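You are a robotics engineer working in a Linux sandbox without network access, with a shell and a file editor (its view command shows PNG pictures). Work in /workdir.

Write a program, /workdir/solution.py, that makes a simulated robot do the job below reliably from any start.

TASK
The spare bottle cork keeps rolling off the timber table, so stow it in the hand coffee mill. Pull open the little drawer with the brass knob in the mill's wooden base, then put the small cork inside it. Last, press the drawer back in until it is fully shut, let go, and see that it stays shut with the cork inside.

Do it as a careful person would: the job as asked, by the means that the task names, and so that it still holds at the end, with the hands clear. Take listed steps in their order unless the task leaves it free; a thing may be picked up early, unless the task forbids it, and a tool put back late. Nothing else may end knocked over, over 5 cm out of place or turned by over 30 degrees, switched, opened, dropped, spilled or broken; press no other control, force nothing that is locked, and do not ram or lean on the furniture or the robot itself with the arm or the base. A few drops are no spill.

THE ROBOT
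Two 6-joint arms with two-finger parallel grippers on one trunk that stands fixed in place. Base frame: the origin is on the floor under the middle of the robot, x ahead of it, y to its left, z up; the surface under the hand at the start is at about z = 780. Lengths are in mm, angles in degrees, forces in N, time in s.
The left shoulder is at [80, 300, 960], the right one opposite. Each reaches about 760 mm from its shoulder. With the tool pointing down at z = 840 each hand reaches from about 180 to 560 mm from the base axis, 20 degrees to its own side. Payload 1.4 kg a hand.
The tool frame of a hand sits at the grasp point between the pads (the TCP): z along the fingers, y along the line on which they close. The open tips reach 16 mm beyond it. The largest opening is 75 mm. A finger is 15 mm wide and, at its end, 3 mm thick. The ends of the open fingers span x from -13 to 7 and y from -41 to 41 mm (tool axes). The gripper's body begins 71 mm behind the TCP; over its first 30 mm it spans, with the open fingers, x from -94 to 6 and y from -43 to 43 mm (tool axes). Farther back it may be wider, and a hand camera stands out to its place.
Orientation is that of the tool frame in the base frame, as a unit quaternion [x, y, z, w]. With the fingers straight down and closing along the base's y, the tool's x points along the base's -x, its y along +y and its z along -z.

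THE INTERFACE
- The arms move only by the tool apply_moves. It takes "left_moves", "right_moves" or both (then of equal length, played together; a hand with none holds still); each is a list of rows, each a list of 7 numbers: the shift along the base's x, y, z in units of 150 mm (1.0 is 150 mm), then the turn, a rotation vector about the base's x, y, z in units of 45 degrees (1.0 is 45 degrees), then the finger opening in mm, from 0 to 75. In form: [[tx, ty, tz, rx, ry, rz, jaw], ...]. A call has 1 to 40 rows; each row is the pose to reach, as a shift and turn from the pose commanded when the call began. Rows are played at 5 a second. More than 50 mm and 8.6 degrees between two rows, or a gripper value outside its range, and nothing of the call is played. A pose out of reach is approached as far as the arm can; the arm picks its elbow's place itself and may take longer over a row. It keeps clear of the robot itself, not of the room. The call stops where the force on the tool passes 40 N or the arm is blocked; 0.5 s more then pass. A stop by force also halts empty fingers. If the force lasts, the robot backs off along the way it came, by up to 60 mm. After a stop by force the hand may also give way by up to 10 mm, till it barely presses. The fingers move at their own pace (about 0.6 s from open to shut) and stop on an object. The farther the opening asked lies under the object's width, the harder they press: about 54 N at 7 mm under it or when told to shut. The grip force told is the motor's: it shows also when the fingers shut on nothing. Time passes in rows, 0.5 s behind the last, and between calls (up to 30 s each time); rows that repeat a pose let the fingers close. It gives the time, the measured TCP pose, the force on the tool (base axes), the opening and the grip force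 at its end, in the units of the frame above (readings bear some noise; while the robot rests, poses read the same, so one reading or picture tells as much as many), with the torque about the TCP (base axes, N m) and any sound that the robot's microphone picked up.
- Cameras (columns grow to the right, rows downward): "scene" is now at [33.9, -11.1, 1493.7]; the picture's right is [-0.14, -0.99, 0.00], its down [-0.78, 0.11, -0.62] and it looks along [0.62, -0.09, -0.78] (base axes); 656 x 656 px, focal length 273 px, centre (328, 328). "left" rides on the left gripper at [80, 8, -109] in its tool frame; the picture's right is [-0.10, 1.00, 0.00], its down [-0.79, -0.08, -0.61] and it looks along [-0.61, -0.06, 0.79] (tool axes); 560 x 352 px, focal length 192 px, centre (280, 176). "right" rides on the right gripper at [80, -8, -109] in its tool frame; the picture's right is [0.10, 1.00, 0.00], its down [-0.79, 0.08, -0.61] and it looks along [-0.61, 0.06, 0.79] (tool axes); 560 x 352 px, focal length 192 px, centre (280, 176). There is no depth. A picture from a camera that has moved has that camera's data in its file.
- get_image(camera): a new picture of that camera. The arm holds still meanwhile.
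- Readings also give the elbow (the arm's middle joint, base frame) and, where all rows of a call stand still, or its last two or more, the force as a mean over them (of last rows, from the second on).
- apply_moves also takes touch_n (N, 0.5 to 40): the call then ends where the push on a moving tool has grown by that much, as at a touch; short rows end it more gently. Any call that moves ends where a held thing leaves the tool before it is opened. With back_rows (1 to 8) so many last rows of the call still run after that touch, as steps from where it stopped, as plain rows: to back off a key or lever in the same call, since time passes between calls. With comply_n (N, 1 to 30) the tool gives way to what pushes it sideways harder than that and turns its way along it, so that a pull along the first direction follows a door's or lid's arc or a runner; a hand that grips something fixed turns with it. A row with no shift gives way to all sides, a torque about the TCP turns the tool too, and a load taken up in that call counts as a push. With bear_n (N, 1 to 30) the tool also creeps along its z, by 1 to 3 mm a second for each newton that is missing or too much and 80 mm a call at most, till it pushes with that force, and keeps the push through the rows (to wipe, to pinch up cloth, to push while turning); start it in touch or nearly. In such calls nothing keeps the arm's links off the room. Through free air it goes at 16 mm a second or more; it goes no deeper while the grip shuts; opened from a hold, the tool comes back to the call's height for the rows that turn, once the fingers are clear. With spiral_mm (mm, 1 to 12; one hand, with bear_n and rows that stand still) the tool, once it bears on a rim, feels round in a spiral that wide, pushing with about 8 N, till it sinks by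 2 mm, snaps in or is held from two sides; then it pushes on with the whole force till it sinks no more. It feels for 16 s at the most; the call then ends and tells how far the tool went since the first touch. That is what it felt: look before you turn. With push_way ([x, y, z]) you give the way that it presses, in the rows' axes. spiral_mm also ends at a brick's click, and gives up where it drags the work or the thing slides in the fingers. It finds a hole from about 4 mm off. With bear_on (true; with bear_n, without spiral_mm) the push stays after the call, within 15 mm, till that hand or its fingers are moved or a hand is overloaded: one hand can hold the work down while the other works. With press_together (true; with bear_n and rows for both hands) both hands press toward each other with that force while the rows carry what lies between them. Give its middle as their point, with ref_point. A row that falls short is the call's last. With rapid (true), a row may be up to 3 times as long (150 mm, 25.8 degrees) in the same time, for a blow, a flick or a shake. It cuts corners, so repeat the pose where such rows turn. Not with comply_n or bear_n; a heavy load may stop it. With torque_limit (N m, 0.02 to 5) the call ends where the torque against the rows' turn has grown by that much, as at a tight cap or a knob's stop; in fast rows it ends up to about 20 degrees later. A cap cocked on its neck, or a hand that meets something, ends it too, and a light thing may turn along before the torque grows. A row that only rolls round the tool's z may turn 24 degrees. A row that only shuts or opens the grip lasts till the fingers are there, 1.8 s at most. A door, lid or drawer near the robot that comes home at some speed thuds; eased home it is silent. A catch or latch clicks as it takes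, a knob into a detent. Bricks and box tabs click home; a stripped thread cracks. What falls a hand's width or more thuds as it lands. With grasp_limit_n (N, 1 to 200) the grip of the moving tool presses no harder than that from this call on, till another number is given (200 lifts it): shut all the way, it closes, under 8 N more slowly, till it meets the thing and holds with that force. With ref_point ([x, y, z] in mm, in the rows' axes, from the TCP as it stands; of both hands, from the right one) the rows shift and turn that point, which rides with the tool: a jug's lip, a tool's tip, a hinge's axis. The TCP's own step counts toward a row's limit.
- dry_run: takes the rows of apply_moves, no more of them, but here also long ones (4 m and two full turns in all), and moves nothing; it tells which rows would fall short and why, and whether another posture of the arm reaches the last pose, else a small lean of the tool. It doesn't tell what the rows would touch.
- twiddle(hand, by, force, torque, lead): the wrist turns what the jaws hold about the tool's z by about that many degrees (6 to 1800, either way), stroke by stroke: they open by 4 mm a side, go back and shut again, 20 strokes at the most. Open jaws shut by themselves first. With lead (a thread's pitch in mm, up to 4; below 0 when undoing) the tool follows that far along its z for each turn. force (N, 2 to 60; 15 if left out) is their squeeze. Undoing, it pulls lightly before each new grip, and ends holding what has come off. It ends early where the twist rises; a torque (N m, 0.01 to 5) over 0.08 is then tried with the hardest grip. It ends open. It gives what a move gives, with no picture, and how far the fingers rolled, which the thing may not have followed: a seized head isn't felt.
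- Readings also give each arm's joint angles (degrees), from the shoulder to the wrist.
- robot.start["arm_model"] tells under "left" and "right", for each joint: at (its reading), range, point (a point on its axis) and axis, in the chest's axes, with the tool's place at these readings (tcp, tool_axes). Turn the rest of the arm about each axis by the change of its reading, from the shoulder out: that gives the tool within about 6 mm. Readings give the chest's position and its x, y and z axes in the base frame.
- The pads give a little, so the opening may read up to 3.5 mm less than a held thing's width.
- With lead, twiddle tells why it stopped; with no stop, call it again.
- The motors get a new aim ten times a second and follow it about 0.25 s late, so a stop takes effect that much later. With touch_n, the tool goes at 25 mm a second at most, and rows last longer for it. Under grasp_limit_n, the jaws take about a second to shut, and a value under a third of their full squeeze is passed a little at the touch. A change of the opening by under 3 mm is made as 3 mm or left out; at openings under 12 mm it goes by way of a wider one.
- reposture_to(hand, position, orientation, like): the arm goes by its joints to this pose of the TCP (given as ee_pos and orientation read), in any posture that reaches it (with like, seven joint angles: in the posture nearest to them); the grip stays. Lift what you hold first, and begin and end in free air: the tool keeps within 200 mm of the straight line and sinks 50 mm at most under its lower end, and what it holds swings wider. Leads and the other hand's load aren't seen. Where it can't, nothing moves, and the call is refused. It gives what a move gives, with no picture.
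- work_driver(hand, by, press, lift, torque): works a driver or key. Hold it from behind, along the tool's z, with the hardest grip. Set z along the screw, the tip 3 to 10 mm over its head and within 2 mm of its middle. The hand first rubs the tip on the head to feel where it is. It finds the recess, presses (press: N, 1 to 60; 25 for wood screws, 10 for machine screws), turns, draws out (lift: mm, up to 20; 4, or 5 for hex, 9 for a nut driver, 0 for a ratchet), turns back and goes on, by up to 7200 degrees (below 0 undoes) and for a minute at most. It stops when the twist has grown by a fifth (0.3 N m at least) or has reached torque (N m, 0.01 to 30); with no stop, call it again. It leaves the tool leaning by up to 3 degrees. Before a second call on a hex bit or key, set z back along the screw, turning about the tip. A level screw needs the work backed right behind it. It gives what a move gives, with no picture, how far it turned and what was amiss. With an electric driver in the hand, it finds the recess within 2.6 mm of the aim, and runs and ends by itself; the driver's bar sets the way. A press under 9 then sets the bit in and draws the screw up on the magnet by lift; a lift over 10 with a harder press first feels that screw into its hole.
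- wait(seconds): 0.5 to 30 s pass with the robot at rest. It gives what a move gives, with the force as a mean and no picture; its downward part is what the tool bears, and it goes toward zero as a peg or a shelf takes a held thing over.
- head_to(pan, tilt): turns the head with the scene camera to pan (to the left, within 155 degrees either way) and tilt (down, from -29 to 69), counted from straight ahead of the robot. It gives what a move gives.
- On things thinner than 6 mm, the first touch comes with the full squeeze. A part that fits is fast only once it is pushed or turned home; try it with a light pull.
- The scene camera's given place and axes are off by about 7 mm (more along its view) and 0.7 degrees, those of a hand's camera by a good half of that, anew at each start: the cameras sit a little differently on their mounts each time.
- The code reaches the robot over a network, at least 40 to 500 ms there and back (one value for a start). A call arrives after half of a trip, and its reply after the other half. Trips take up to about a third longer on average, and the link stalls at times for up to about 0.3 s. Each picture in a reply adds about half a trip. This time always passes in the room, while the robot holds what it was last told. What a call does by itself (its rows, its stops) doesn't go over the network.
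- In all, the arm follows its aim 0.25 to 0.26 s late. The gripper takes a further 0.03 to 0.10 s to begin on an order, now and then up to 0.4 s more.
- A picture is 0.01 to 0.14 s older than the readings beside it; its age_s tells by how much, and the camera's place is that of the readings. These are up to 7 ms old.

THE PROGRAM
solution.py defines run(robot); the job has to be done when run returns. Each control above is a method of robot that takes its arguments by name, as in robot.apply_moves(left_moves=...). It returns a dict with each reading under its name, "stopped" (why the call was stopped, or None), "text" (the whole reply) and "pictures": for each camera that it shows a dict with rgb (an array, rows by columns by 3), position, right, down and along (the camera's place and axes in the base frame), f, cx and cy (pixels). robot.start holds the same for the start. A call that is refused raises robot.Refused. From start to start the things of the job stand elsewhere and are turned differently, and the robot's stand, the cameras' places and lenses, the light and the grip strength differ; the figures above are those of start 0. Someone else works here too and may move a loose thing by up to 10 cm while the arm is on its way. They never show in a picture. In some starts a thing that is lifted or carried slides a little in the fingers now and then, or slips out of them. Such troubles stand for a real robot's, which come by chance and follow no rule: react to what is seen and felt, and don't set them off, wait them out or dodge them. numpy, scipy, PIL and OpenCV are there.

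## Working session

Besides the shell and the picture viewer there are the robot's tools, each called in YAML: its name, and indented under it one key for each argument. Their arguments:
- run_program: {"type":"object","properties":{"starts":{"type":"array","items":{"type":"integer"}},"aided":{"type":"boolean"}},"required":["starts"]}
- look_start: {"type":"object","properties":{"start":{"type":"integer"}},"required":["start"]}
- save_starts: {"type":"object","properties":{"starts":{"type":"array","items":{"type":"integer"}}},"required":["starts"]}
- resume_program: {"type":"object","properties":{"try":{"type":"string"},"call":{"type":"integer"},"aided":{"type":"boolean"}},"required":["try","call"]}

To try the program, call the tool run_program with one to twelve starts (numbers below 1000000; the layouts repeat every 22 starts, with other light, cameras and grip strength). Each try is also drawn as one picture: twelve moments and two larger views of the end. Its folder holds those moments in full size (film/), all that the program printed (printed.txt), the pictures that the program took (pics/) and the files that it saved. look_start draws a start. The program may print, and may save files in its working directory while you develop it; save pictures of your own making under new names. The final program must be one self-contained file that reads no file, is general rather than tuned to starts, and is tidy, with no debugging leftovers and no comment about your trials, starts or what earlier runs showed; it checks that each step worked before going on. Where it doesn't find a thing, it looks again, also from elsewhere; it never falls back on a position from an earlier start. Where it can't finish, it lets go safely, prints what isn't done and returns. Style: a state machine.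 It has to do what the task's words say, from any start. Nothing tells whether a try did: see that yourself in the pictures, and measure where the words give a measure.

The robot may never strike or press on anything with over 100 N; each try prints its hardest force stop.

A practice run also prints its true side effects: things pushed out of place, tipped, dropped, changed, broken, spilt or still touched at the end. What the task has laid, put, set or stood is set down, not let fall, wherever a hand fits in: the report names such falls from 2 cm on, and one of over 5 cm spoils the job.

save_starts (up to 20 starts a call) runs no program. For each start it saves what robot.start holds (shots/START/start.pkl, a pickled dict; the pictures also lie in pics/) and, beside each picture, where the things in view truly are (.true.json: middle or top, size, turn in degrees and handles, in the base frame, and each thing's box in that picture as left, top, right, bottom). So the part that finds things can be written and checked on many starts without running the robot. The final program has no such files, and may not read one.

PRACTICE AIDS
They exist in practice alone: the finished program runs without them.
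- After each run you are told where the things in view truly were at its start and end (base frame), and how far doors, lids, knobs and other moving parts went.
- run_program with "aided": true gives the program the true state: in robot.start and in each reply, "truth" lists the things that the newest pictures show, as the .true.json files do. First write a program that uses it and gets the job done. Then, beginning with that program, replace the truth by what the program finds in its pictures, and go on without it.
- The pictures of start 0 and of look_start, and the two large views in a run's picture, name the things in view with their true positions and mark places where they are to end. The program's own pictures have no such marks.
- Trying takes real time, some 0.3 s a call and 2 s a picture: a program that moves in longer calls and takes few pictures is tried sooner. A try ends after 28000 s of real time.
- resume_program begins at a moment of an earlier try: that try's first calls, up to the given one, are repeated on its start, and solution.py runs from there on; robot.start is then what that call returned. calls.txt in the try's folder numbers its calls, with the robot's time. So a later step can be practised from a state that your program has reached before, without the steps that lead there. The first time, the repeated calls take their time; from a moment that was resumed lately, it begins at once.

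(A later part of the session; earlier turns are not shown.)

run_program:
  starts: [964529,801960,205758,634864,624963,106279,82687,735351,460644,971445,160087]

```text
start 964529: the program ran to its end; ended at 208 s after 89 calls; force stops 0; side effects: none; picture: runs/028_start964529/film.png
truly, at the start (base frame, mm): coffee mill drawer middle [630.0, 220.0, 818.0], slid to 0.0 (shut 0.0, open 85.0); cork middle [513.0, 111.0, 795.0], turned -95.0 degrees; coffee mill drawer top [630.0, 242.0, 798.0], turned 0.0 degrees; juice jug middle [390.0, 228.0, 865.0], turned 90.0 degrees; enamel mug middle [454.0, -126.0, 820.0], turned -104.0 degrees; coffee mill grind screw middle [630.0, 197.0, 896.0], turned to -0.0 degrees (shut 0.0, open 120.0); enamel mug middle [339.0, 17.0, 820.0], turned -126.0 degrees; orange half middle [636.0, -58.0, 804.0], turned 0.0 degrees; coffee mill crank middle [709.0, 250.0, 957.0], turned to -0.0 degrees (shut 0.0, open 360.0); enamel plate middle [658.0, -20.0, 789.0], turned 0.0 degrees; orange half middle [636.0, 18.0, 804.0], turned 0.0 degrees; orange half middle [702.0, -20.0, 804.0], turned 0.0 degrees
truly, at the end (base frame, mm): coffee mill drawer middle [630.0, 220.0, 818.0], slid to 0.0 (shut 0.0, open 85.0); juice jug middle [390.0, 228.0, 865.0], turned 90.0 degrees
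truly, parts that move: coffee mill drawer slides from 0 (shut) to 85 (open) mm: 0 at the start, 0 to 85 on the way, 0 at the end; coffee mill grind screw turns from 0 (shut) to 120 (open) degrees: -0 at the start, -0 to -0 on the way, -0 at the end; coffee mill crank turns from 0 (shut) to 360 (open) degrees: -0 at the start, -0 to -0 on the way, -0 at the end; citrus press ram slides from 0 (shut) to 60 (open) mm: -0 at the start, -0 to -0 on the way, -0 at the end; citrus press lever turns from 0 (shut) to 100 (open) degrees: -0 at the start, -0 to -0 on the way, -0 at the end

start 801960: the program ran to its end; ended at 211 s after 101 calls; force stops 0; side effects: none; picture: runs/028_start801960/film.png
truly, at the start (base frame, mm): coffee mill drawer middle [580.0, 270.0, 818.0], slid to 0.0 (shut 0.0, open 85.0); cork middle [587.0, 109.0, 795.0], turned -128.0 degrees; juice jug middle [340.0, 277.0, 865.0], turned 90.0 degrees; coffee mill grind screw middle [580.0, 247.0, 896.0], turned to -0.0 degrees (shut 0.0, open 120.0); enamel mug middle [476.0, -146.0, 820.0], turned -104.0 degrees; coffee mill crank middle [659.0, 300.0, 957.0], turned to -0.0 degrees (shut 0.0, open 360.0); enamel mug middle [361.0, -3.0, 820.0], turned -126.0 degrees; orange half middle [658.0, -78.0, 804.0], turned 0.0 degrees; enamel plate middle [680.0, -40.0, 789.0], turned 0.0 degrees; orange half middle [658.0, -2.0, 804.0], turned 0.0 degrees; orange half middle [724.0, -40.0, 804.0], turned 0.0 degrees
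truly, at the end (base frame, mm): coffee mill drawer middle [580.0, 270.0, 818.0], slid to 0.0 (shut 0.0, open 85.0); juice jug middle [340.0, 277.0, 865.0], turned 90.0 degrees; coffee mill crank middle [659.0, 300.0, 957.0], turned to -0.0 degrees (shut 0.0, open 360.0); coffee mill grind screw middle [580.0, 247.0, 896.0], turned to -0.0 degrees (shut 0.0, open 120.0)
truly, parts that move: coffee mill drawer slides from 0 (shut) to 85 (open) mm: 0 at the start, 0 to 85 on the way, 0 at the end; coffee mill grind screw turns from 0 (shut) to 120 (open) degrees: -0 at the start, -0 to -0 on the way, -0 at the end; coffee mill crank turns from 0 (shut) to 360 (open) degrees: -0 at the start, -0 to -0 on the way, -0 at the end; citrus press ram slides from 0 (shut) to 60 (open) mm: -0 at the start, -0 to -0 on the way, -0 at the end; citrus press lever turns from 0 (shut) to 100 (open) degrees: -0 at the start, -0 to -0 on the way, -0 at the end

start 205758: the program ran to its end; ended at 232 s after 109 calls; force stops 0; side effects: none; picture: runs/028_start205758/film.png
truly, at the start (base frame, mm): coffee mill drawer middle [630.0, 220.0, 818.0], slid to 0.0 (shut 0.0, open 85.0); cork middle [569.0, 127.0, 795.0], turned -50.0 degrees; coffee mill drawer top [630.0, 242.0, 798.0], turned 0.0 degrees; juice jug middle [390.0, 228.0, 865.0], turned 90.0 degrees; enamel mug middle [526.0, -169.0, 820.0], turned -104.0 degrees; enamel mug middle [411.0, -26.0, 820.0], turned -126.0 degrees; coffee mill grind screw middle [630.0, 197.0, 896.0], turned to -0.0 degrees (shut 0.0, open 120.0); coffee mill crank middle [709.0, 250.0, 957.0], turned to -0.0 degrees (shut 0.0, open 360.0); orange half middle [708.0, -101.0, 804.0], turned 0.0 degrees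; enamel plate middle [730.0, -63.0, 789.0], turned 0.0 degrees; orange half middle [708.0, -25.0, 804.0], turned 0.0 degrees
truly, at the end (base frame, mm): coffee mill drawer middle [630.0, 220.0, 818.0], slid to 0.0 (shut 0.0, open 85.0); juice jug middle [390.0, 228.0, 865.0], turned 90.0 degrees
truly, parts that move: coffee mill drawer slides from 0 (shut) to 85 (open) mm: 0 at the start, 0 to 84.8 on the way, 0 at the end; coffee mill grind screw turns from 0 (shut) to 120 (open) degrees: -0 at the start, -0 to -0 on the way, -0 at the end; coffee mill crank turns from 0 (shut) to 360 (open) degrees: -0 at the start, -0 to -0 on the way, -0 at the end; citrus press ram slides from 0 (shut) to 60 (open) mm: -0 at the start, -0 to -0 on the way, -0 at the end

start 634864: the program ran to its end; ended at 222 s after 97 calls; force stops 0; side effects: none; picture: runs/028_start634864/film.png
truly, at the start (base frame, mm): coffee mill drawer middle [270.0, -680.0, 818.0], slid to 0.0 (shut 0.0, open 85.0); juice jug middle [278.0, -440.0, 865.0], turned 0.0 degrees; coffee mill grind screw middle [247.0, -680.0, 896.0], turned to -0.0 degrees (shut 0.0, open 120.0)
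truly, at the end (base frame, mm): coffee mill drawer middle [270.0, -680.0, 818.0], slid to 0.0 (shut 0.0, open 85.0); coffee mill grind screw middle [247.0, -680.0, 896.0], turned to -0.0 degrees (shut 0.0, open 120.0); coffee mill crank middle [300.0, -759.0, 957.0], turned to -0.0 degrees (shut 0.0, open 360.0); juice jug middle [278.0, -440.0, 865.0], turned 0.0 degrees; citrus press ram middle [270.0, -970.0, 1006.0], slid to -0.0 (shut 0.0, open 60.0); enamel mug middle [-48.0, -461.0, 820.0], turned 144.0 degrees
truly, parts that move: coffee mill drawer slides from 0 (shut) to 85 (open) mm: 0 at the start, 0 to 84.4 on the way, 0 at the end; coffee mill grind screw turns from 0 (shut) to 120 (open) degrees: -0 at the start, -0 to -0 on the way, -0 at the end; coffee mill crank turns from 0 (shut) to 360 (open) degrees: -0 at the start, -0 to -0 on the way, -0 at the end; citrus press ram slides from 0 (shut) to 60 (open) mm: -0 at the start, -0 to -0 on the way, -0 at the end; citrus press lever turns from 0 (shut) to 100 (open) degrees: -0 at the start, -0 to -0 on the way, -0 at the end

start 624963: the program ran to its end; ended at 198 s after 89 calls; force stops 0; side effects: none; picture: runs/028_start624963/film.png
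truly, at the start (base frame, mm): coffee mill drawer middle [630.0, 120.0, 818.0], slid to 0.0 (shut 0.0, open 85.0); cork middle [510.0, -73.0, 795.0], turned 131.0 degrees; coffee mill drawer top [630.0, 142.0, 798.0], turned 0.0 degrees; enamel mug middle [411.0, -252.0, 820.0], turned -126.0 degrees; juice jug middle [390.0, 128.0, 865.0], turned 90.0 degrees; enamel mug middle [526.0, -395.0, 820.0], turned -104.0 degrees; coffee mill grind screw middle [630.0, 97.0, 896.0], turned to -0.0 degrees (shut 0.0, open 120.0); orange half middle [708.0, -327.0, 804.0], turned 0.0 degrees; orange half middle [708.0, -251.0, 804.0], turned 0.0 degrees; enamel plate middle [730.0, -289.0, 789.0], turned 0.0 degrees; coffee mill crank middle [709.0, 150.0, 957.0], turned to -0.0 degrees (shut 0.0, open 360.0); orange half middle [774.0, -289.0, 804.0], turned 0.0 degrees
truly, at the end (base frame, mm): coffee mill drawer middle [630.0, 120.0, 818.0], slid to -0.0 (shut 0.0, open 85.0); cork middle [649.0, 164.0, 813.0], turned 99.0 degrees; enamel mug middle [526.0, -395.0, 820.0], turned -104.0 degrees; enamel mug middle [411.0, -252.0, 820.0], turned -126.0 degrees
truly, parts that move: coffee mill drawer slides from 0 (shut) to 85 (open) mm: 0 at the start, 0 to 85 on the way, -0 at the end; coffee mill grind screw turns from 0 (shut) to 120 (open) degrees: -0 at the start, -0 to -0 on the way, -0 at the end; coffee mill crank turns from 0 (shut) to 360 (open) degrees: -0 at the start, -0 to -0 on the way, -0 at the end; citrus press ram slides from 0 (shut) to 60 (open) mm: -0 at the start, -0 to -0 on the way, -0 at the end; citrus press lever turns from 0 (shut) to 100 (open) degrees: -0 at the start, -0 to -0 on the way, -0 at the end

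start 106279: the program ran to its end; ended at 224 s after 103 calls; force stops 0; side effects: none; picture: runs/028_start106279/film.png
truly, at the start (base frame, mm): coffee mill drawer middle [580.0, 270.0, 818.0], slid to 0.0 (shut 0.0, open 85.0); cork middle [530.0, 97.0, 795.0], turned -77.0 degrees; juice jug middle [340.0, 278.0, 865.0], turned 90.0 degrees; enamel mug middle [476.0, -235.0, 820.0], turned -104.0 degrees; coffee mill grind screw middle [580.0, 247.0, 896.0], turned to -0.0 degrees (shut 0.0, open 120.0); enamel mug middle [361.0, -92.0, 820.0], turned -126.0 degrees; coffee mill crank middle [659.0, 300.0, 957.0], turned to -0.0 degrees (shut 0.0, open 360.0); orange half middle [658.0, -167.0, 804.0], turned 0.0 degrees; orange half middle [658.0, -91.0, 804.0], turned 0.0 degrees; enamel plate middle [680.0, -129.0, 789.0], turned 0.0 degrees; orange half middle [724.0, -129.0, 804.0], turned 0.0 degrees
truly, at the end (base frame, mm): coffee mill drawer middle [580.0, 270.0, 818.0], slid to 0.0 (shut 0.0, open 85.0); juice jug middle [340.0, 278.0, 865.0], turned 90.0 degrees; enamel mug middle [476.0, -235.0, 820.0], turned -104.0 degrees
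truly, parts that move: coffee mill drawer slides from 0 (shut) to 85 (open) mm: 0 at the start, 0 to 85 on the way, 0 at the end; coffee mill grind screw turns from 0 (shut) to 120 (open) degrees: -0 at the start, -0 to -0 on the way, -0 at the end; coffee mill crank turns from 0 (shut) to 360 (open) degrees: -0 at the start, -0 to -0 on the way, -0 at the end; citrus press ram slides from 0 (shut) to 60 (open) mm: -0 at the start, -0 to -0 on the way, -0 at the end; citrus press lever turns from 0 (shut) to 100 (open) degrees: -0 at the start, -0 to -0 on the way, -0 at the end

start 82687: the program ran to its end; ended at 304 s after 96 calls; force stops 0; side effects: none; picture: runs/028_start82687/film.png
truly, at the start (base frame, mm): coffee mill drawer middle [630.0, 220.0, 818.0], slid to 0.0 (shut 0.0, open 85.0); cork middle [515.0, -74.0, 795.0], turned 163.0 degrees; enamel mug middle [526.0, -261.0, 820.0], turned -104.0 degrees; juice jug middle [390.0, 228.0, 865.0], turned 90.0 degrees; enamel mug middle [411.0, -118.0, 820.0], turned -126.0 degrees; coffee mill grind screw middle [630.0, 197.0, 896.0], turned to -0.0 degrees (shut 0.0, open 120.0); orange half middle [708.0, -193.0, 804.0], turned 0.0 degrees; coffee mill crank middle [709.0, 250.0, 957.0], turned to -0.0 degrees (shut 0.0, open 360.0); orange half middle [708.0, -117.0, 804.0], turned 0.0 degrees; enamel plate middle [730.0, -155.0, 789.0], turned 0.0 degrees; orange half middle [774.0, -155.0, 804.0], turned 0.0 degrees
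truly, at the end (base frame, mm): coffee mill drawer middle [630.0, 220.0, 818.0], slid to 0.0 (shut 0.0, open 85.0); cork middle [515.0, -74.0, 795.0], turned 163.0 degrees; juice jug middle [390.0, 228.0, 865.0], turned 90.0 degrees
truly, parts that move: coffee mill drawer slides from 0 (shut) to 85 (open) mm: 0 at the start, 0 to 85 on the way, 0 at the end; coffee mill grind screw turns from 0 (shut) to 120 (open) degrees: -0 at the start, -0 to -0 on the way, -0 at the end; coffee mill crank turns from 0 (shut) to 360 (open) degrees: -0 at the start, -0 to -0 on the way, -0 at the end; citrus press ram slides from 0 (shut) to 60 (open) mm: -0 at the start, -0 to -0 on the way, -0 at the end; citrus press lever turns from 0 (shut) to 100 (open) degrees: -0 at the start, -0 to -0 on the way, -0 at the end
Not done: the cork is not seen to be in the drawer.

start 735351: the program ran to its end; ended at 216 s after 110 calls; force stops 0; side effects: none; picture: runs/028_start735351/film.png
truly, at the start (base frame, mm): coffee mill drawer middle [580.0, 170.0, 818.0], slid to 0.0 (shut 0.0, open 85.0); cork middle [483.0, 71.0, 795.0], turned -107.0 degrees; coffee mill drawer top [580.0, 192.0, 798.0], turned 0.0 degrees; enamel mug middle [476.0, -273.0, 820.0], turned -104.0 degrees; juice jug middle [340.0, 178.0, 865.0], turned 90.0 degrees; enamel mug middle [361.0, -130.0, 820.0], turned -126.0 degrees; coffee mill grind screw middle [580.0, 147.0, 896.0], turned to -0.0 degrees (shut 0.0, open 120.0); coffee mill crank middle [659.0, 200.0, 957.0], turned to -0.0 degrees (shut 0.0, open 360.0); orange half middle [658.0, -205.0, 804.0], turned 0.0 degrees; orange half middle [658.0, -129.0, 804.0], turned 0.0 degrees; enamel plate middle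 [680.0, -167.0, 789.0], turned 0.0 degrees; orange half middle [724.0, -167.0, 804.0], turned 0.0 degrees
truly, at the end (base frame, mm): coffee mill drawer middle [580.0, 170.0, 818.0], slid to -0.0 (shut 0.0, open 85.0); enamel mug middle [476.0, -273.0, 820.0], turned -104.0 degrees; juice jug middle [340.0, 178.0, 865.0], turned 90.0 degrees
truly, parts that move: coffee mill drawer slides from 0 (shut) to 85 (open) mm: 0 at the start, 0 to 80.3 on the way, -0 at the end; coffee mill grind screw turns from 0 (shut) to 120 (open) degrees: -0 at the start, -0 to -0 on the way, -0 at the end; coffee mill crank turns from 0 (shut) to 360 (open) degrees: -0 at the start, -0 to -0 on the way, -0 at the end; citrus press ram slides from 0 (shut) to 60 (open) mm: -0 at the start, -0 to -0 on the way, -0 at the end; citrus press lever turns from 0 (shut) to 100 (open) degrees: -0 at the start, -0 to -0 on the way, -0 at the end

start 460644: the program ran to its end; ended at 188 s after 88 calls; force stops 0; side effects: none; picture: runs/028_start460644/film.png
truly, at the start (base frame, mm): coffee mill drawer middle [630.0, 220.0, 818.0], slid to 0.0 (shut 0.0, open 85.0); cork middle [587.0, -70.0, 795.0], turned -152.0 degrees; coffee mill drawer top [630.0, 242.0, 798.0], turned 0.0 degrees; enamel mug middle [526.0, -252.0, 820.0], turned -104.0 degrees; juice jug middle [390.0, 228.0, 865.0], turned 90.0 degrees; enamel mug middle [411.0, -109.0, 820.0], turned -126.0 degrees; coffee mill grind screw middle [630.0, 197.0, 896.0], turned to -0.0 degrees (shut 0.0, open 120.0); orange half middle [708.0, -184.0, 804.0], turned 0.0 degrees; orange half middle [708.0, -108.0, 804.0], turned 0.0 degrees; coffee mill crank middle [709.0, 250.0, 957.0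], turned to -0.0 degrees (shut 0.0, open 360.0); enamel plate middle [730.0, -146.0, 789.0], turned 0.0 degrees; orange half middle [774.0, -146.0, 804.0], turned 0.0 degrees
truly, at the end (base frame, mm): coffee mill drawer middle [630.0, 220.0, 818.0], slid to -0.0 (shut 0.0, open 85.0); juice jug middle [390.0, 228.0, 865.0], turned 90.0 degrees
truly, parts that move: coffee mill drawer slides from 0 (shut) to 85 (open) mm: 0 at the start, 0 to 81.8 on the way, -0 at the end; coffee mill grind screw turns from 0 (shut) to 120 (open) degrees: -0 at the start, -0 to -0 on the way, -0 at the end; coffee mill crank turns from 0 (shut) to 360 (open) degrees: -0 at the start, -0 to -0 on the way, -0 at the end; citrus press ram slides from 0 (shut) to 60 (open) mm: -0 at the start, -0 to -0 on the way, -0 at the end; citrus press lever turns from 0 (shut) to 100 (open) degrees: -0 at the start, -0 to -0 on the way, -0 at the end

start 971445: the program ran to its end; ended at 189 s after 87 calls; force stops 0; side effects: none; picture: runs/028_start971445/film.png
truly, at the start (base frame, mm): coffee mill drawer middle [630.0, 220.0, 818.0], slid to 0.0 (shut 0.0, open 85.0); cork middle [418.0, -53.0, 795.0], turned 108.0 degrees; coffee mill drawer top [630.0, 242.0, 798.0], turned 0.0 degrees; enamel mug middle [526.0, -295.0, 820.0], turned -104.0 degrees; juice jug middle [390.0, 228.0, 865.0], turned 90.0 degrees; enamel mug middle [411.0, -152.0, 820.0], turned -126.0 degrees; coffee mill grind screw middle [630.0, 197.0, 896.0], turned to -0.0 degrees (shut 0.0, open 120.0); orange half middle [708.0, -227.0, 804.0], turned 0.0 degrees; orange half middle [708.0, -151.0, 804.0], turned 0.0 degrees; enamel plate middle [730.0, -189.0, 789.0],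 turned 0.0 degrees; coffee mill crank middle [709.0, 250.0, 957.0], turned to -0.0 degrees (shut 0.0, open 360.0); orange half middle [774.0, -189.0, 804.0], turned 0.0 degrees
truly, at the end (base frame, mm): coffee mill drawer middle [630.0, 220.0, 818.0], slid to 0.0 (shut 0.0, open 85.0); juice jug middle [390.0, 228.0, 865.0], turned 90.0 degrees; enamel mug middle [526.0, -295.0, 820.0], turned -104.0 degrees
truly, parts that move: coffee mill drawer slides from 0 (shut) to 85 (open) mm: 0 at the start, 0 to 84.4 on the way, 0 at the end; coffee mill grind screw turns from 0 (shut) to 120 (open) degrees: -0 at the start, -0 to -0 on the way, -0 at the end; coffee mill crank turns from 0 (shut) to 360 (open) degrees: -0 at the start, -0 to -0 on the way, -0 at the end; citrus press ram slides from 0 (shut) to 60 (open) mm: -0 at the start, -0 to -0 on the way, -0 at the end; citrus press lever turns from 0 (shut) to 100 (open) degrees: -0 at the start, -0 to -0 on the way, -0 at the end

start 160087: the program ran to its end; ended at 252 s after 108 calls; force stops 0; side effects: none; picture: runs/028_start160087/film.png
truly, at the start (base frame, mm): coffee mill drawer middle [630.0, 220.0, 818.0], slid to 0.0 (shut 0.0, open 85.0); cork middle [588.0, -137.0, 795.0], turned 2.0 degrees; enamel mug middle [526.0, -239.0, 820.0], turned -104.0 degrees; juice jug middle [390.0, 228.0, 865.0], turned 90.0 degrees; enamel mug middle [411.0, -96.0, 820.0], turned -126.0 degrees; coffee mill grind screw middle [630.0, 197.0, 896.0], turned to -0.0 degrees (shut 0.0, open 120.0); orange half middle [708.0, -171.0, 804.0], turned 0.0 degrees; coffee mill crank middle [709.0, 250.0, 957.0], turned to -0.0 degrees (shut 0.0, open 360.0); orange half middle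 [708.0, -95.0, 804.0], turned 0.0 degrees; enamel plate middle [730.0, -133.0, 789.0], turned 0.0 degrees; orange half middle [774.0, -133.0, 804.0], turned 0.0 degrees
truly, at the end (base frame, mm): coffee mill drawer middle [630.0, 220.0, 818.0], slid to -0.0 (shut 0.0, open 85.0); juice jug middle [390.0, 228.0, 865.0], turned 90.0 degrees; enamel mug middle [526.0, -239.0, 820.0], turned -104.0 degrees
truly, parts that move: coffee mill drawer slides from 0 (shut) to 85 (open) mm: 0 at the start, 0 to 85 on the way, -0 at the end; coffee mill grind screw turns from 0 (shut) to 120 (open) degrees: -0 at the start, -0 to -0 on the way, -0 at the end; coffee mill crank turns from 0 (shut) to 360 (open) degrees: -0 at the start, -0 to -0 on the way, -0 at the end; citrus press ram slides from 0 (shut) to 60 (open) mm: -0 at the start, -0 to -0 on the way, -0 at the end; citrus press lever turns from 0 (shut) to 100 (open) degrees: -0 at the start, -0 to -0 on the way, -0 at the end
```

```bash
cd /workdir && grep . runs/028*/printed.txt; cat runs/028_start82687/calls.txt | cut -c1-170; ls runs/028_start82687/pics
```

```text
runs/028_start82687/printed.txt:Not done: the cork is not seen to be in the drawer.
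1 3.3 s apply_moves
2 4.9 s apply_moves
3 8.2 s apply_moves
4 9.4 s apply_moves
5 10.6 s head_to
6 13.2 s apply_moves
7 16.4 s apply_moves
8 16.5 s get_image
9 27.7 s apply_moves
10 27.8 s get_image
11 34.5 s apply_moves
12 34.6 s get_image
13 40.3 s apply_moves
14 40.4 s get_image
15 47.3 s apply_moves
16 48.3 s apply_moves
17 48.4 s get_image
18 51.0 s apply_moves
19 52.7 s apply_moves
20 53.9 s apply_moves
21 55.1 s apply_moves
22 56.3 s apply_moves
23 57.5 s apply_moves
24 58.7 s apply_moves
25 59.9 s apply_moves
26 61.2 s apply_moves
27 63.5 s apply_moves
28 64.9 s apply_moves
29 66.3 s apply_moves
30 67.3 s apply_moves
31 69.0 s apply_moves
32 71.0 s apply_moves
33 78.6 s apply_moves
34 80.0 s apply_moves
35 80.1 s get_image
36 90.0 s apply_moves
37 90.1 s get_image
38 100.1 s apply_moves
39 106.8 s apply_moves
40 106.9 s get_image
41 111.9 s apply_moves
42 112.0 s get_image
43 118.6 s apply_moves
44 126.8 s apply_moves
45 126.9 s get_image
46 137.5 s apply_moves
47 143.2 s apply_moves
48 143.3 s get_image
49 149.9 s apply_moves
50 157.8 s apply_moves
51 157.9 s get_image
52 168.4 s apply_moves
53 174.1 s apply_moves
54 174.2 s get_image
55 180.8 s apply_moves
56 188.3 s apply_moves
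57 188.4 s get_image
58 198.4 s apply_moves
59 204.1 s apply_moves
60 204.2 s get_image
61 210.8 s apply_moves
62 218.8 s apply_moves
63 218.9 s get_image
64 229.2 s apply_moves
65 234.9 s apply_moves
66 235.1 s get_image
67 241.8 s apply_moves
68 249.2 s apply_moves
69 249.3 s get_image
70 256.0 s apply_moves
71 257.0 s apply_moves
72 257.1 s get_image
73 260.0 s apply_moves
74 261.6 s apply_moves
75 263.1 s apply_moves
76 264.5 s apply_moves
77 265.7 s apply_moves
78 266.9 s apply_moves
79 268.1 s apply_moves
80 269.3 s apply_moves
81 270.5 s apply_moves
82 273.0 s apply_moves
83 275.0 s apply_moves
84 276.4 s apply_moves
85 277.8 s apply_moves
86 279.2 s apply_moves
87 280.6 s apply_moves
88 282.1 s apply_moves
89 283.5 s apply_moves
90 284.9 s apply_moves
91 286.9 s apply_moves
92 288.5 s apply_moves
93 290.5 s apply_moves
94 296.3 s apply_moves
95 296.4 s get_image
96 304.0 s apply_moves
000_left.json
000_left.png
000_right.json
000_right.png
000_scene.json
000_scene.png
010_scene.json
010_scene.png
013_left.json
013_left.png
016_left.json
016_left.png
019_left.json
019_left.png
023_left.json
023_left.png
046_left.json
046_left.png
049_left.json
049_left.png
054_right.json
054_right.png
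056_right.json
056_right.png
061_left.json
061_left.png
065_right.json
065_right.png
070_left.json
070_left.png
074_right.json
074_right.png
078_left.json
078_left.png
082_right.json
082_right.png
086_left.json
086_left.png
090_right.json
090_right.png
094_left.json
094_left.png
098_left.json
098_left.png
123_left.json
123_left.png
```

View /workdir/runs/028_start82687/film.png

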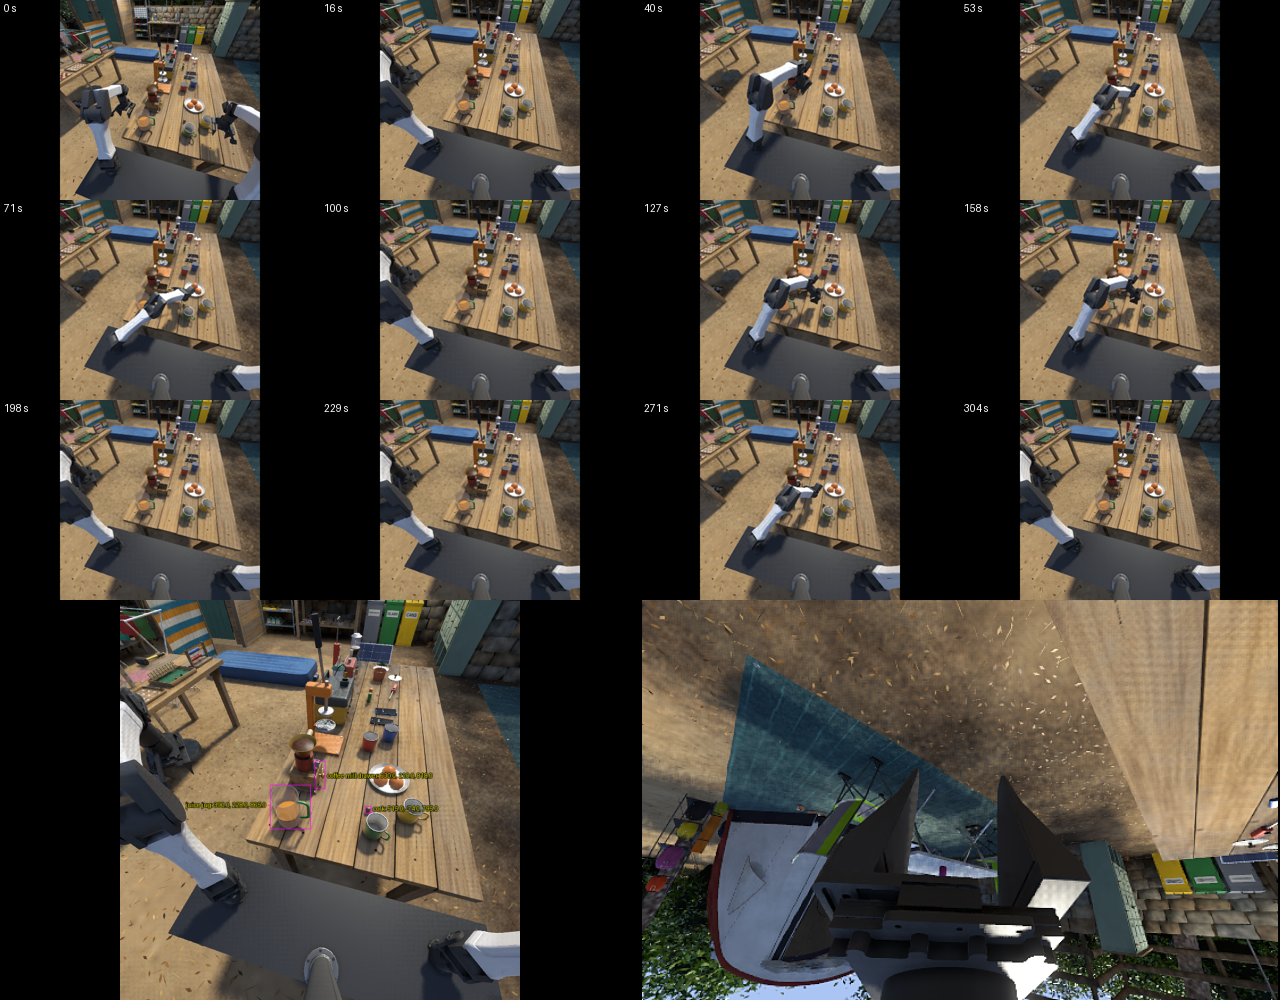

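```bash
cd /workdir && sed -n 520,900p solution.py
```

```text
def register(picture, thing, doubt, rng):
    """Corrects the picture's pose by the thing's edges. `doubt` is the pose's error in mm and degrees."""
    pivot, spread = picture.eye.copy(), np.repeat(doubt, 3)
    points, tangents = seen_outline(picture, thing, 2.0)
    target = apply(thing.frame, [50, 0, 70])
    shapes = rng.normal(0, 0.8, (40, 6)) * spread
    shapes[0] = 0
    drift = np.array([apply(motion, target) for motion in moved(shapes, pivot)])
    shapes[:, 3:] += np.degrees(np.cross(unit(drift - pivot), unit(target - pivot)))
    across = np.linalg.svd((target - pivot)[None])[2][1:]
    span = 2.3 * np.hypot(doubt[1], np.degrees(doubt[0] / np.linalg.norm(target - pivot)))
    aims = grid(*[np.arange(-span, span, 0.8)] * 2)
    aims = aims[np.linalg.norm(aims, axis=1) < span] @ across
    steps = (shapes[:, None] + np.hstack([0 * aims, aims])).reshape(-1, 6)
    few = slice(None, None, max(len(points) // 130, 1))
    scores = search(picture, points[few], tangents[few], pivot, steps, 1.5)
    scores -= 0.002 * ((steps / spread) ** 2).sum(1)

    def rated(step, reaches):
        step, score = settle(picture, points, tangents, pivot, step, spread, reaches)
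        return score - 0.002 * ((step / spread) ** 2).sum(), tuple(step)

    best = max(rated(steps[i], (5, 4, 3, 2, 1.5)) for i in peaks(steps / spread, scores, 0.7, 16))
    for _ in range(12):
        nudge = moved(rng.normal(0, 1, 6) * [1, 1, 1, 2, 2, 2], target) @ moved(best[1], pivot)
        nudge[:3, 3] += unit(target - pivot) * rng.normal(0, 4)
        best = max(best, rated([*(apply(nudge, pivot) - pivot), *turn_of(nudge[:3, :3])], (4, 3, 2, 1.5, 1.5)))
    picture.frame = np.linalg.inv(moved(best[1], pivot)) @ picture.frame
    outline = seen_outline(picture, thing, 1.0)
    step, score = settle(picture, *outline, picture.eye, np.zeros(6), spread / 2, (2, 1.5, 1.5))
    picture.frame = np.linalg.inv(moved(step, picture.eye)) @ picture.frame
    return score


def measure_drawer(picture, mill):
    """How far out the drawer's front shows in a registered picture, and how well it shows there."""
    fits = []
    for out in np.arange(0, TRAVEL + 4, 8):
        points, tangents = seen_outline(picture, Thing(MILL + drawer_solids(out), mill), 1.5)
        front = Thing(drawer_solids(out)[:3], mill).distance(points) < 0.5
        shifts = np.arange(-4, 4, 0.25)
        if front.any():
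            scores = picture.agreement(points[front] + np.outer(shifts, mill[:3, 0])[:, None], tangents[front], 0.6)
            fits.extend(zip(out + shifts, scores))
    return max(fits, key=lambda fit: fit[1], default=(0.0, 0.0))


def novelty(plan, earlier):
    """How much the most changed patch of a cork's size differs between two plans of the tray."""
    plan = plan - np.median(plan - earlier, axis=(0, 1))
    near = np.ones((5, 5))
    change = np.maximum(np.maximum(plan - cv2.dilate(earlier, near), cv2.erode(earlier, near) - plan), 0)
    return cv2.blur(np.linalg.norm(change, axis=-1), (11, 11), borderType=cv2.BORDER_CONSTANT).max()


def ring(radius, height, first=-180.0, last=160.0, count=18):
    angles = np.radians(np.linspace(first, last, count))
    return np.stack([radius * np.cos(angles), radius * np.sin(angles), np.full(count, height)], axis=1)


def placed(frames, points, shift=1.0):
    """The points (m, 3) of a model at each of its frames (n, 4, 4); directions take a shift of 0."""
    return points @ frames[:, :3, :3].transpose(0, 2, 1) + shift * frames[:, None, :3, 3]


def facing(picture, places):
    """Upright frames at the places with their x toward the camera."""
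    x = unit((picture.eye - places) * [1, 1, 0])
    return pose(np.stack([x, np.cross(UP, x), np.broadcast_to(UP, x.shape)], axis=-1), places)


def turned_round(place, step):
    return pose(turn(np.outer(np.arange(0, 360, step), UP)), place)


def ramp(value, low, high):
    return np.clip((value - low) / (high - low), 0, 1)


def wood_tone(picture):
    """The tone of the lit table top: the brighter of the brownish pixels in the picture's middle."""
    rows, columns = picture.free.shape
    tones = picture.tones[rows // 4:3 * rows // 4, columns // 4:3 * columns // 4].reshape(-1, 3)
    unlike = np.linalg.norm(tones[:, 1:] - [0.18, 0.27], axis=1)
    tones = tones[unlike <= max(0.18, np.quantile(unlike, 0.1))]
    return np.median(tones[tones[:, 0] >= np.quantile(tones[:, 0], 0.4)], axis=0)


def cover(image, picture, thing, value):
    """Paints the pixels of a thing."""
    for solid in thing.solids:
        points, _ = Thing([solid], thing.frame).outline(picture.eye, 4.0)
        points = points[(points - picture.eye) @ picture.frame[:3, 2] > 10]
        if len(points):
            cv2.fillConvexPoly(image, cv2.convexHull(picture.project(points).round().astype(np.int32)), value)


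class Overview:
    """Finds the mill and the crockery among the places within reach in a picture of the head camera."""

    def __init__(self, picture, places):
        self.picture = picture
        self.frames = facing(picture, places[sample(np.ones_like(picture.free), picture.project(places)) > 0])
        self.wood = wood = wood_tone(picture)
        light, red, yellow = cv2.split(picture.tones - wood)
        self.red = ramp(red, 0.15, 0.35) * ramp(yellow, 0.1, 0.0) * ramp(light, -0.4, -0.7)
        self.green = ramp(red, -0.1, -0.3) * ramp(yellow, -0.15, 0.0)
        self.golden = ramp(yellow + red, 0.05, 0.25) * ramp(yellow - 0.5 * red, -0.05, 0.02)
        self.grey = ramp(red + yellow, -0.12, -0.25) * (1 - self.green)
        self.white = self.grey * ramp(light, -1.0, -0.6)

    def colour(self, shade, frames, marks):
        pixels = self.picture.project(placed(frames, np.array(marks, float)))
        free = sample(self.picture.free, pixels)
        return (sample(shade, pixels) * free).sum(1) / np.maximum(free.sum(1), 0.5 * len(marks))

    def round_things(self, solids, shade, marks, apart, count):
        """The likeliest places of a round thing, with their scores."""
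        colour = self.colour(shade, self.frames, marks)
        frames, colour = self.frames[colour >= 0.4 * colour.max()], colour[colour >= 0.4 * colour.max()]
        points, tangents = Thing(solids).outline(np.array([500.0, 0.0, 700.0]), 8.0)
        scores = colour * self.picture.agreement(placed(frames, points), placed(frames, tangents, 0), 1.0)
        found = []
        for i in peaks(frames[:, :3, 3], scores, apart, count):
            score, frame = self.fitted(solids, frames[i], 0.01)
            found.append((score * colour[i], frame))
        return sorted(found, key=lambda item: -item[0])

    def fitted(self, solids, frame, twist):
        outline = Thing(solids, frame).outline(self.picture.eye, 3.0)
        step, score = settle(self.picture, *outline, frame[:3, 3], np.zeros(6),
                             [8, 8, 0.01, 0.01, 0.01, twist], (2.5, 2, 1.5, 1.5))
        return score, moved(step, frame[:3, 3]) @ frame

    def mill(self):
        solids, fits = MILL + drawer_solids(0), []
        for score, centre in self.round_things(MILL[2:4], self.red, ring(40, 125, -50, 50, 7), 60, 2):
            frames = turned_round(centre[:3, 3], 7.5)
            edges = [self.picture.agreement(*Thing(solids, f).outline(self.picture.eye, 8.0), 1.0) for f in frames]
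            for i in peaks(frames[:, :3, 0], edges, 0.8, 4):
                edge, frame = self.fitted(solids, frames[i], 5.0)
                marks = (self.colour(self.golden, frame[None], KNOB + ring(4, 0, count=6))
                         + self.colour(self.grey, frame[None], [54, 0, 120] + ring(5, 0, count=6)))[0]
                fits.append((edge + 0.1 * marks + score, frame))
        score, frame = max(fits, key=lambda fit: fit[0])
        return frame if score > 0.75 else None

    def claim(self, thing):
        """Keeps the pixels of a known thing from counting for another."""
        for shade in (self.golden, self.green, self.white):
            cover(shade, self.picture, thing, 0)
        return thing

    def with_handle(self, frame, shade, marks):
        frames = turned_round(frame[:3, 3], 4.0)
        scores = self.colour(cv2.GaussianBlur(shade, (0, 0), 0.7), frames, marks)
        return scores.max(), frames[scores.argmax()]

    def crockery(self, known):
        for thing in known:
            self.claim(thing)
        plates = self.round_things(PLATE[:1], self.white, ring(90, 17), 150, 2)
        things = [self.claim(Thing(PLATE, frame)) for score, frame in plates if score > 0.5]
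        for score, frame in self.round_things(JUG[:1], self.golden, ring(32, 85), 90, 3):
            handle, frame = self.with_handle(frame, self.green, JUG_HANDLE)
            if score + 0.5 * handle > 0.5:
                things.append(self.claim(Thing(JUG, frame)))
        for score, frame in self.round_things(MUG[:1], self.white, ring(24, 80), 70, 6):
            tones = self.picture.tones - self.wood
            side, rim = (self.picture.project(apply(frame, marks)) for marks in (ring(37, 45, -50, 50), ring(30, 80)))
            only_rim_shows = sample(self.picture.free, rim).mean() - sample(self.picture.free, side).mean()
            flank = np.median(sample(tones, side), axis=0)
            score *= ramp(np.linalg.norm(flank), 0.2, 0.4)
            enamel = ramp(tones[..., 1:] @ np.float32(unit(flank[1:])), 0.05, 0.3)
            cover(enamel, self.picture, Thing([Cone([0, 0, -5], [0, 0, 80], 45)], frame), 0.1)
            frame = self.with_handle(frame, enamel, MUG_HANDLE)[1]
            if score > 0.42 - 0.2 * ramp(only_rim_shows, 0.4, 0.7):
                things.append(Thing(MUG, frame))
        return things


def without_seams(image, width):
    """The image without its bright lines and specks that are thinner than the width."""
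    disc = cv2.getStructuringElement(cv2.MORPH_ELLIPSE, (int(width / 2) * 2 + 1,) * 2)
    return cv2.morphologyEx(image, cv2.MORPH_OPEN, disc)


def spots(image, length):
    """How far the image rises in spots that are shorter than the length whichever way."""
    half, ground = int(length / 2), []
    for x, y, _ in ring(half, 0, 0, 168.75, 16).round().astype(int).tolist():
        stroke = cv2.line(np.zeros((2 * half + 1,) * 2, np.uint8), (half - x, half - y), (half + x, half + y), 1)
        ground.append(cv2.morphologyEx(image, cv2.MORPH_OPEN, stroke))
    return image - np.max(ground, axis=0)


def cork_height(axes):
    """The height of the cork's middle where it rests on the table."""
    return TABLE_Z + 9.2 + 5.8 * np.abs(axes[..., 2])


class CorkSearch:
    """What the searches for the cork share: it stands or lies, and is browner than lit or shaded timber."""

    AXES = np.vstack([UP, unit(ring(1, -CORK_TAPER, 0, 157.5, 8))])
    FLANK = np.vstack([ring(CORK_RADIUS - CORK_TAPER * z, z, -50, 50, 5) for z in np.linspace(-11, 11, 7)])

    def __init__(self, picture, known, near):
        self.picture, self.near = picture, near
        self.size = 20 * picture.f / np.linalg.norm(near - picture.eye)
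        self.bare = picture.free.copy()
        for thing in known:
            cover(self.bare, picture, thing, 0)
        self.light, red, yellow = cv2.split(picture.tones - wood_tone(picture))
        self.brown = ramp(np.hypot(red - 0.07, yellow - 0.03), 0.32, 0.2)
        self.warmth = red + 0.6 * yellow - 0.25 * self.light

    def frames(self, places, axes):
        """Poses of the cork, turned about its axis to face the camera."""
        y = unit(np.cross(axes, self.picture.eye - places))
        return pose(np.stack([np.cross(y, axes), y, np.broadcast_to(axes, y.shape)], axis=-1), places)

    def resting(self, places, axis):
        return self.frames(places + (cork_height(axis) - TABLE_Z) * UP, axis)

    def spread_over(self, radius, pitch):
        """Places on the table within a radius, `pitch` pixels apart, where a cork would show."""
        picture, span = self.picture, np.arange(-radius, radius, 3.0)
        places = grid(span, span, [0])
        places = places[np.linalg.norm(places, axis=1) < radius] + [*self.near[:2], TABLE_Z]
        foot, middle, top = (picture.project(places + height * UP) for height in (0, 12, 20))
        shown = (sample(self.bare, foot) + sample(self.bare, top) > 0.5) & (sample(picture.free, middle) > 0.5)
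        if not shown.any():
            raise Setback("the place of the cork is out of view")
        return places[shown][np.unique((middle[shown] // pitch) @ [1, 4096], return_index=True)[1]]

    def outline(self, frames, count=12):
        """Pixels and normals of both sides, the far rim and both halves of the near rim, so many on each."""
        spoke, _, height = np.einsum("ni,nij->jn", self.picture.eye - frames[:, :3, 3], frames[:, :3, :3])[..., None]
        horizon = np.arccos(np.clip((CORK_RADIUS - CORK_TAPER * height) / spoke, -0.9, 0.9))
        run, stay = np.linspace(-1, 1, count + 1), np.ones(count + 1)
        angle = horizon * np.hstack([stay, -stay, run, -run, run]) + np.pi * np.kron([0, 0, 0, 1, 0], run + 1)
        z = 15 * np.sign(height) * np.hstack([run, run, -stay, stay, stay])
        radius = CORK_RADIUS - CORK_TAPER * z
        corners = self.picture.project(placed(frames, np.dstack([radius * np.cos(angle), radius * np.sin(angle), z])))
        corners = corners.reshape(-1, 5, count + 1, 2)
        first, second = (part.reshape(len(frames), -1, 2) for part in (corners[:, :, :-1], corners[:, :, 1:]))
        return (first + second) / 2, unit(second - first)[..., ::-1] * [1, -1]


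class CloseSearch(CorkSearch):
    """Finds the cork in a hand's picture: a closed outline, however faint, round a warm flank."""

    def __init__(self, picture, known, near):
        super().__init__(picture, known, near)
        grain, power = grain_of([slope * np.float32([1, 1.5, 1]) for slope in picture.slopes])
        self.grain = grain * (picture.free / (cv2.dilate(power, np.ones((3, 3))) + 0.012 ** 2))[..., None]

    def fit(self, frames, blur, count=12):
        hover = (frames[:, 2, 3] - cork_height(frames[:, :3, 2])) / 50
        return votes(self.grain, *self.outline(frames, count), blur).mean(1) - hover ** 2

    def candidates(self, radius, rng):
        places = self.spread_over(radius, self.size / 9)
        frames = np.vstack([self.resting(places, axis) for axis in self.AXES])
        scores = self.fit(frames, self.size / 16, 5)
        best = np.argsort(-scores)[:4000]
        frames = frames[best][peaks(np.hstack([frames[best, :3, 3], 9 * frames[best, :3, 2]]), scores[best], 9, 100)]
        places, axes = np.tile(frames[:, :3, 3], (2, 1)), frames[:, :3, 2]
        axes = np.vstack([axes, axes * np.where(axes[:, 2:] > 0.5, -1, [-1, -1, 1])])
        for spread in (1, 0.8, 0.6, 0.4, 0.3, 0.2):
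            places, axes = np.repeat(places, 24, axis=0), np.repeat(axes, 24, axis=0)
            steps = rng.normal(0, spread, (len(places), 5))
            steps[::24] = 0
            places = places + 1.3 * steps[:, :3] + 0.05 * steps[:, 3:4] * (places - self.picture.eye)
            axes = np.einsum("nij,nj->ni", turns(UP, 10 * steps[:, 4]), axes)
            scores = self.fit(self.frames(places, axes), max(0.4, spread * self.size / 22)).reshape(-1, 24)
            best = np.argsort(-scores.max(1))[:len(scores) - len(scores) // 7]
            places, axes = (values[24 * best + scores.argmax(1)[best]] for values in (places, axes))
        return self.frames(places, axes)

    def odds(self, frames):
        """The log odds that the cork is at each pose."""
        picture, outline = self.picture, self.outline(frames)
        faint, flank = votes(self.grain, *outline), picture.project(placed(frames, self.FLANK))
        tones = sample(picture.tones, flank).reshape(-1, 7, 5, 3)
        weakest_parts = np.sort(faint.reshape(-1, 5, 12).mean(2))[:, :2]
        weakest_contour = np.sort(faint[:, :48].reshape(-1, 8, 6).mean(2))[:, :3]
        length = np.linalg.norm(np.diff(outline[0], axis=1), axis=-1).clip(0, 6).sum(1, keepdims=True)
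        mottling, tint_change = np.tanh(tones[..., 0].std(1) / 0.08), np.tanh(tones[..., 1:].mean(2).std(1) / 0.03)
        traits = ((12.0, weakest_parts), (13.6, weakest_contour), (8.8, votes(picture.grain, *outline)),
                  (3.9, np.log(length)), (4.6, np.tanh(sample(self.warmth, flank) / 0.15)), (4.6, mottling),
                  (-3.3, tint_change), (2.3, sample(self.bare, flank)), (1.2, frames[:, 2:3, 2] > 0.5))
        return sum(weight * trait.mean(1) for weight, trait in traits) - 34


def backing(frames, earlier_frames, earlier_odds):
    """What an earlier picture says of each pose, from 0 if it agrees down to -7."""
    now, then = (np.hstack([f[:, :3, 3], 10 * (f[:, :3, 2:3] * f[:, None, :3, 2]).reshape(-1, 9)])
                 for f in (frames, earlier_frames))
    apart = np.linalg.norm(now[:, None] - then, axis=-1)
    return np.maximum((earlier_odds - earlier_odds.max() - (apart / 8) ** 2).max(1), -7)


class FarSearch(CorkSearch):
    """Lists where the cork may be in a head picture: a compact warm spot, on lit timber dark with its shadow."""

    AROUND = np.array([[0, y, z] for y in (-18, 18) for z in (-12, -4, 4, 12)]
                      + [[x, y, z] for x, z in ((-8, 22), (16, -21)) for y in (-7, 7)], float)

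    def __init__(self, picture, known, near):
        super().__init__(picture, known, near)
        seam, patch = 3.5 + 0.15 * self.size, np.ones((7, 7))
        self.broad_warmth = without_seams(self.warmth, seam)
        timber = np.where(self.bare > 0, ramp(self.light, -0.55, -0.3) * self.brown, np.float32(0.6))
        lit = ramp(cv2.GaussianBlur(timber, (0, 0), 1.5 * self.size), 0.4, 0.75)
        dark = ramp(spots(without_seams(-self.light, seam), 5 * self.size), 0.1, 0.55) * lit
        warm = ramp(spots(self.broad_warmth, 3.5 * self.size), 0.02, 0.12) * self.brown
        self.shadow = cv2.dilate(dark * self.bare, patch)
        self.compact = 0.3 + 0.7 * np.maximum(self.shadow, cv2.dilate(warm * self.bare, patch))

    def colour(self, frames):
        flank, around = (self.picture.project(placed(frames, marks)) for marks in (self.FLANK, self.AROUND))
        ground = np.sort(sample(self.broad_warmth, around), axis=1)[:, -4:].mean(1, keepdims=True)
        warmer = np.tanh((sample(self.warmth, flank) - ground) / 0.15) * sample(self.brown, flank)
        shown = sample(self.picture.free, flank)
        return (warmer * shown).sum(1) / np.maximum(shown.sum(1), 18)

    def find(self, radius):
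        """Poses that lie apart from each other and their scores, best first."""
        picture, places = self.picture, self.spread_over(radius, 1.0)
        blob = cv2.GaussianBlur(self.warmth, (0, 0), self.size / 4) - cv2.GaussianBlur(self.warmth, (0, 0), self.size)
        promise = ramp(blob, -0.05, 0.3) * self.brown * self.compact + 0.25 * self.shadow
        places = places[np.argsort(-sample(promise, picture.project(places + 13 * UP)))[:1500]]
        frames = np.vstack([self.resting(places, axis) for axis in self.AXES])
        pixels = picture.project(frames[:, :3, 3])
        scores = votes(picture.grain, *self.outline(frames, 8)).mean(1) * np.where(frames[:, 2, 2] > 0.5, 1, 0.8)
        scores *= ramp(self.colour(frames), -0.35, 1.0) * sample(self.compact, pixels)
        scores += 0.25 * sample(self.shadow, pixels)
        best = peaks(frames[:, :3, 3], scores, 35, 30)
        return frames[best], scores[best]


class Link:
    """The robot together with its newest readings."""

    def __init__(self, robot):
        self.robot, self.readings = robot, robot.start

    def call(self, control, **arguments):
        """Uses a control and tells why it ended early, if it did."""
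        self.readings = getattr(self.robot, control)(**arguments)
        return self.readings["stopped"] or ("out of reach" if "out of reach" in self.readings["text"] else None)

    def picture(self, camera):
        return self.robot.get_image(camera=camera)["pictures"][camera]


class Arm:
    """Moves one arm by its joints, leading each joint by its friction, and looks through its camera."""

    FRICTION = np.array([0.17, 0.92, 0.55, 0.4, 0.4, 0.3])
    SOFTNESS = np.array([1.0, 1.0, 1.0, 2.5, 2.5, 5.0])
    FLEX = 0.17

    def __init__(self, link, side):
        self.link, self.side, self.jaw = link, side, 75.0
        self.motors, self.model = Kinematics(side, link.readings), TrueKinematics(side, link.readings)
        self.aim = self.joints
        self.held = self.taken = self.way_out = None
        self.view = Picture(link.readings["pictures"][side])
        self.view.frame = np.linalg.inv(self.reading) @ self.view.frame
        self.given_mount, self.mount_score = self.view.frame, -1.0
        self.mount = self.given_mount
        self.study_fingers(self.view)

    def read(self, name):
        return np.array(self.link.readings[f"{self.side}_{name}"])

    @property
```

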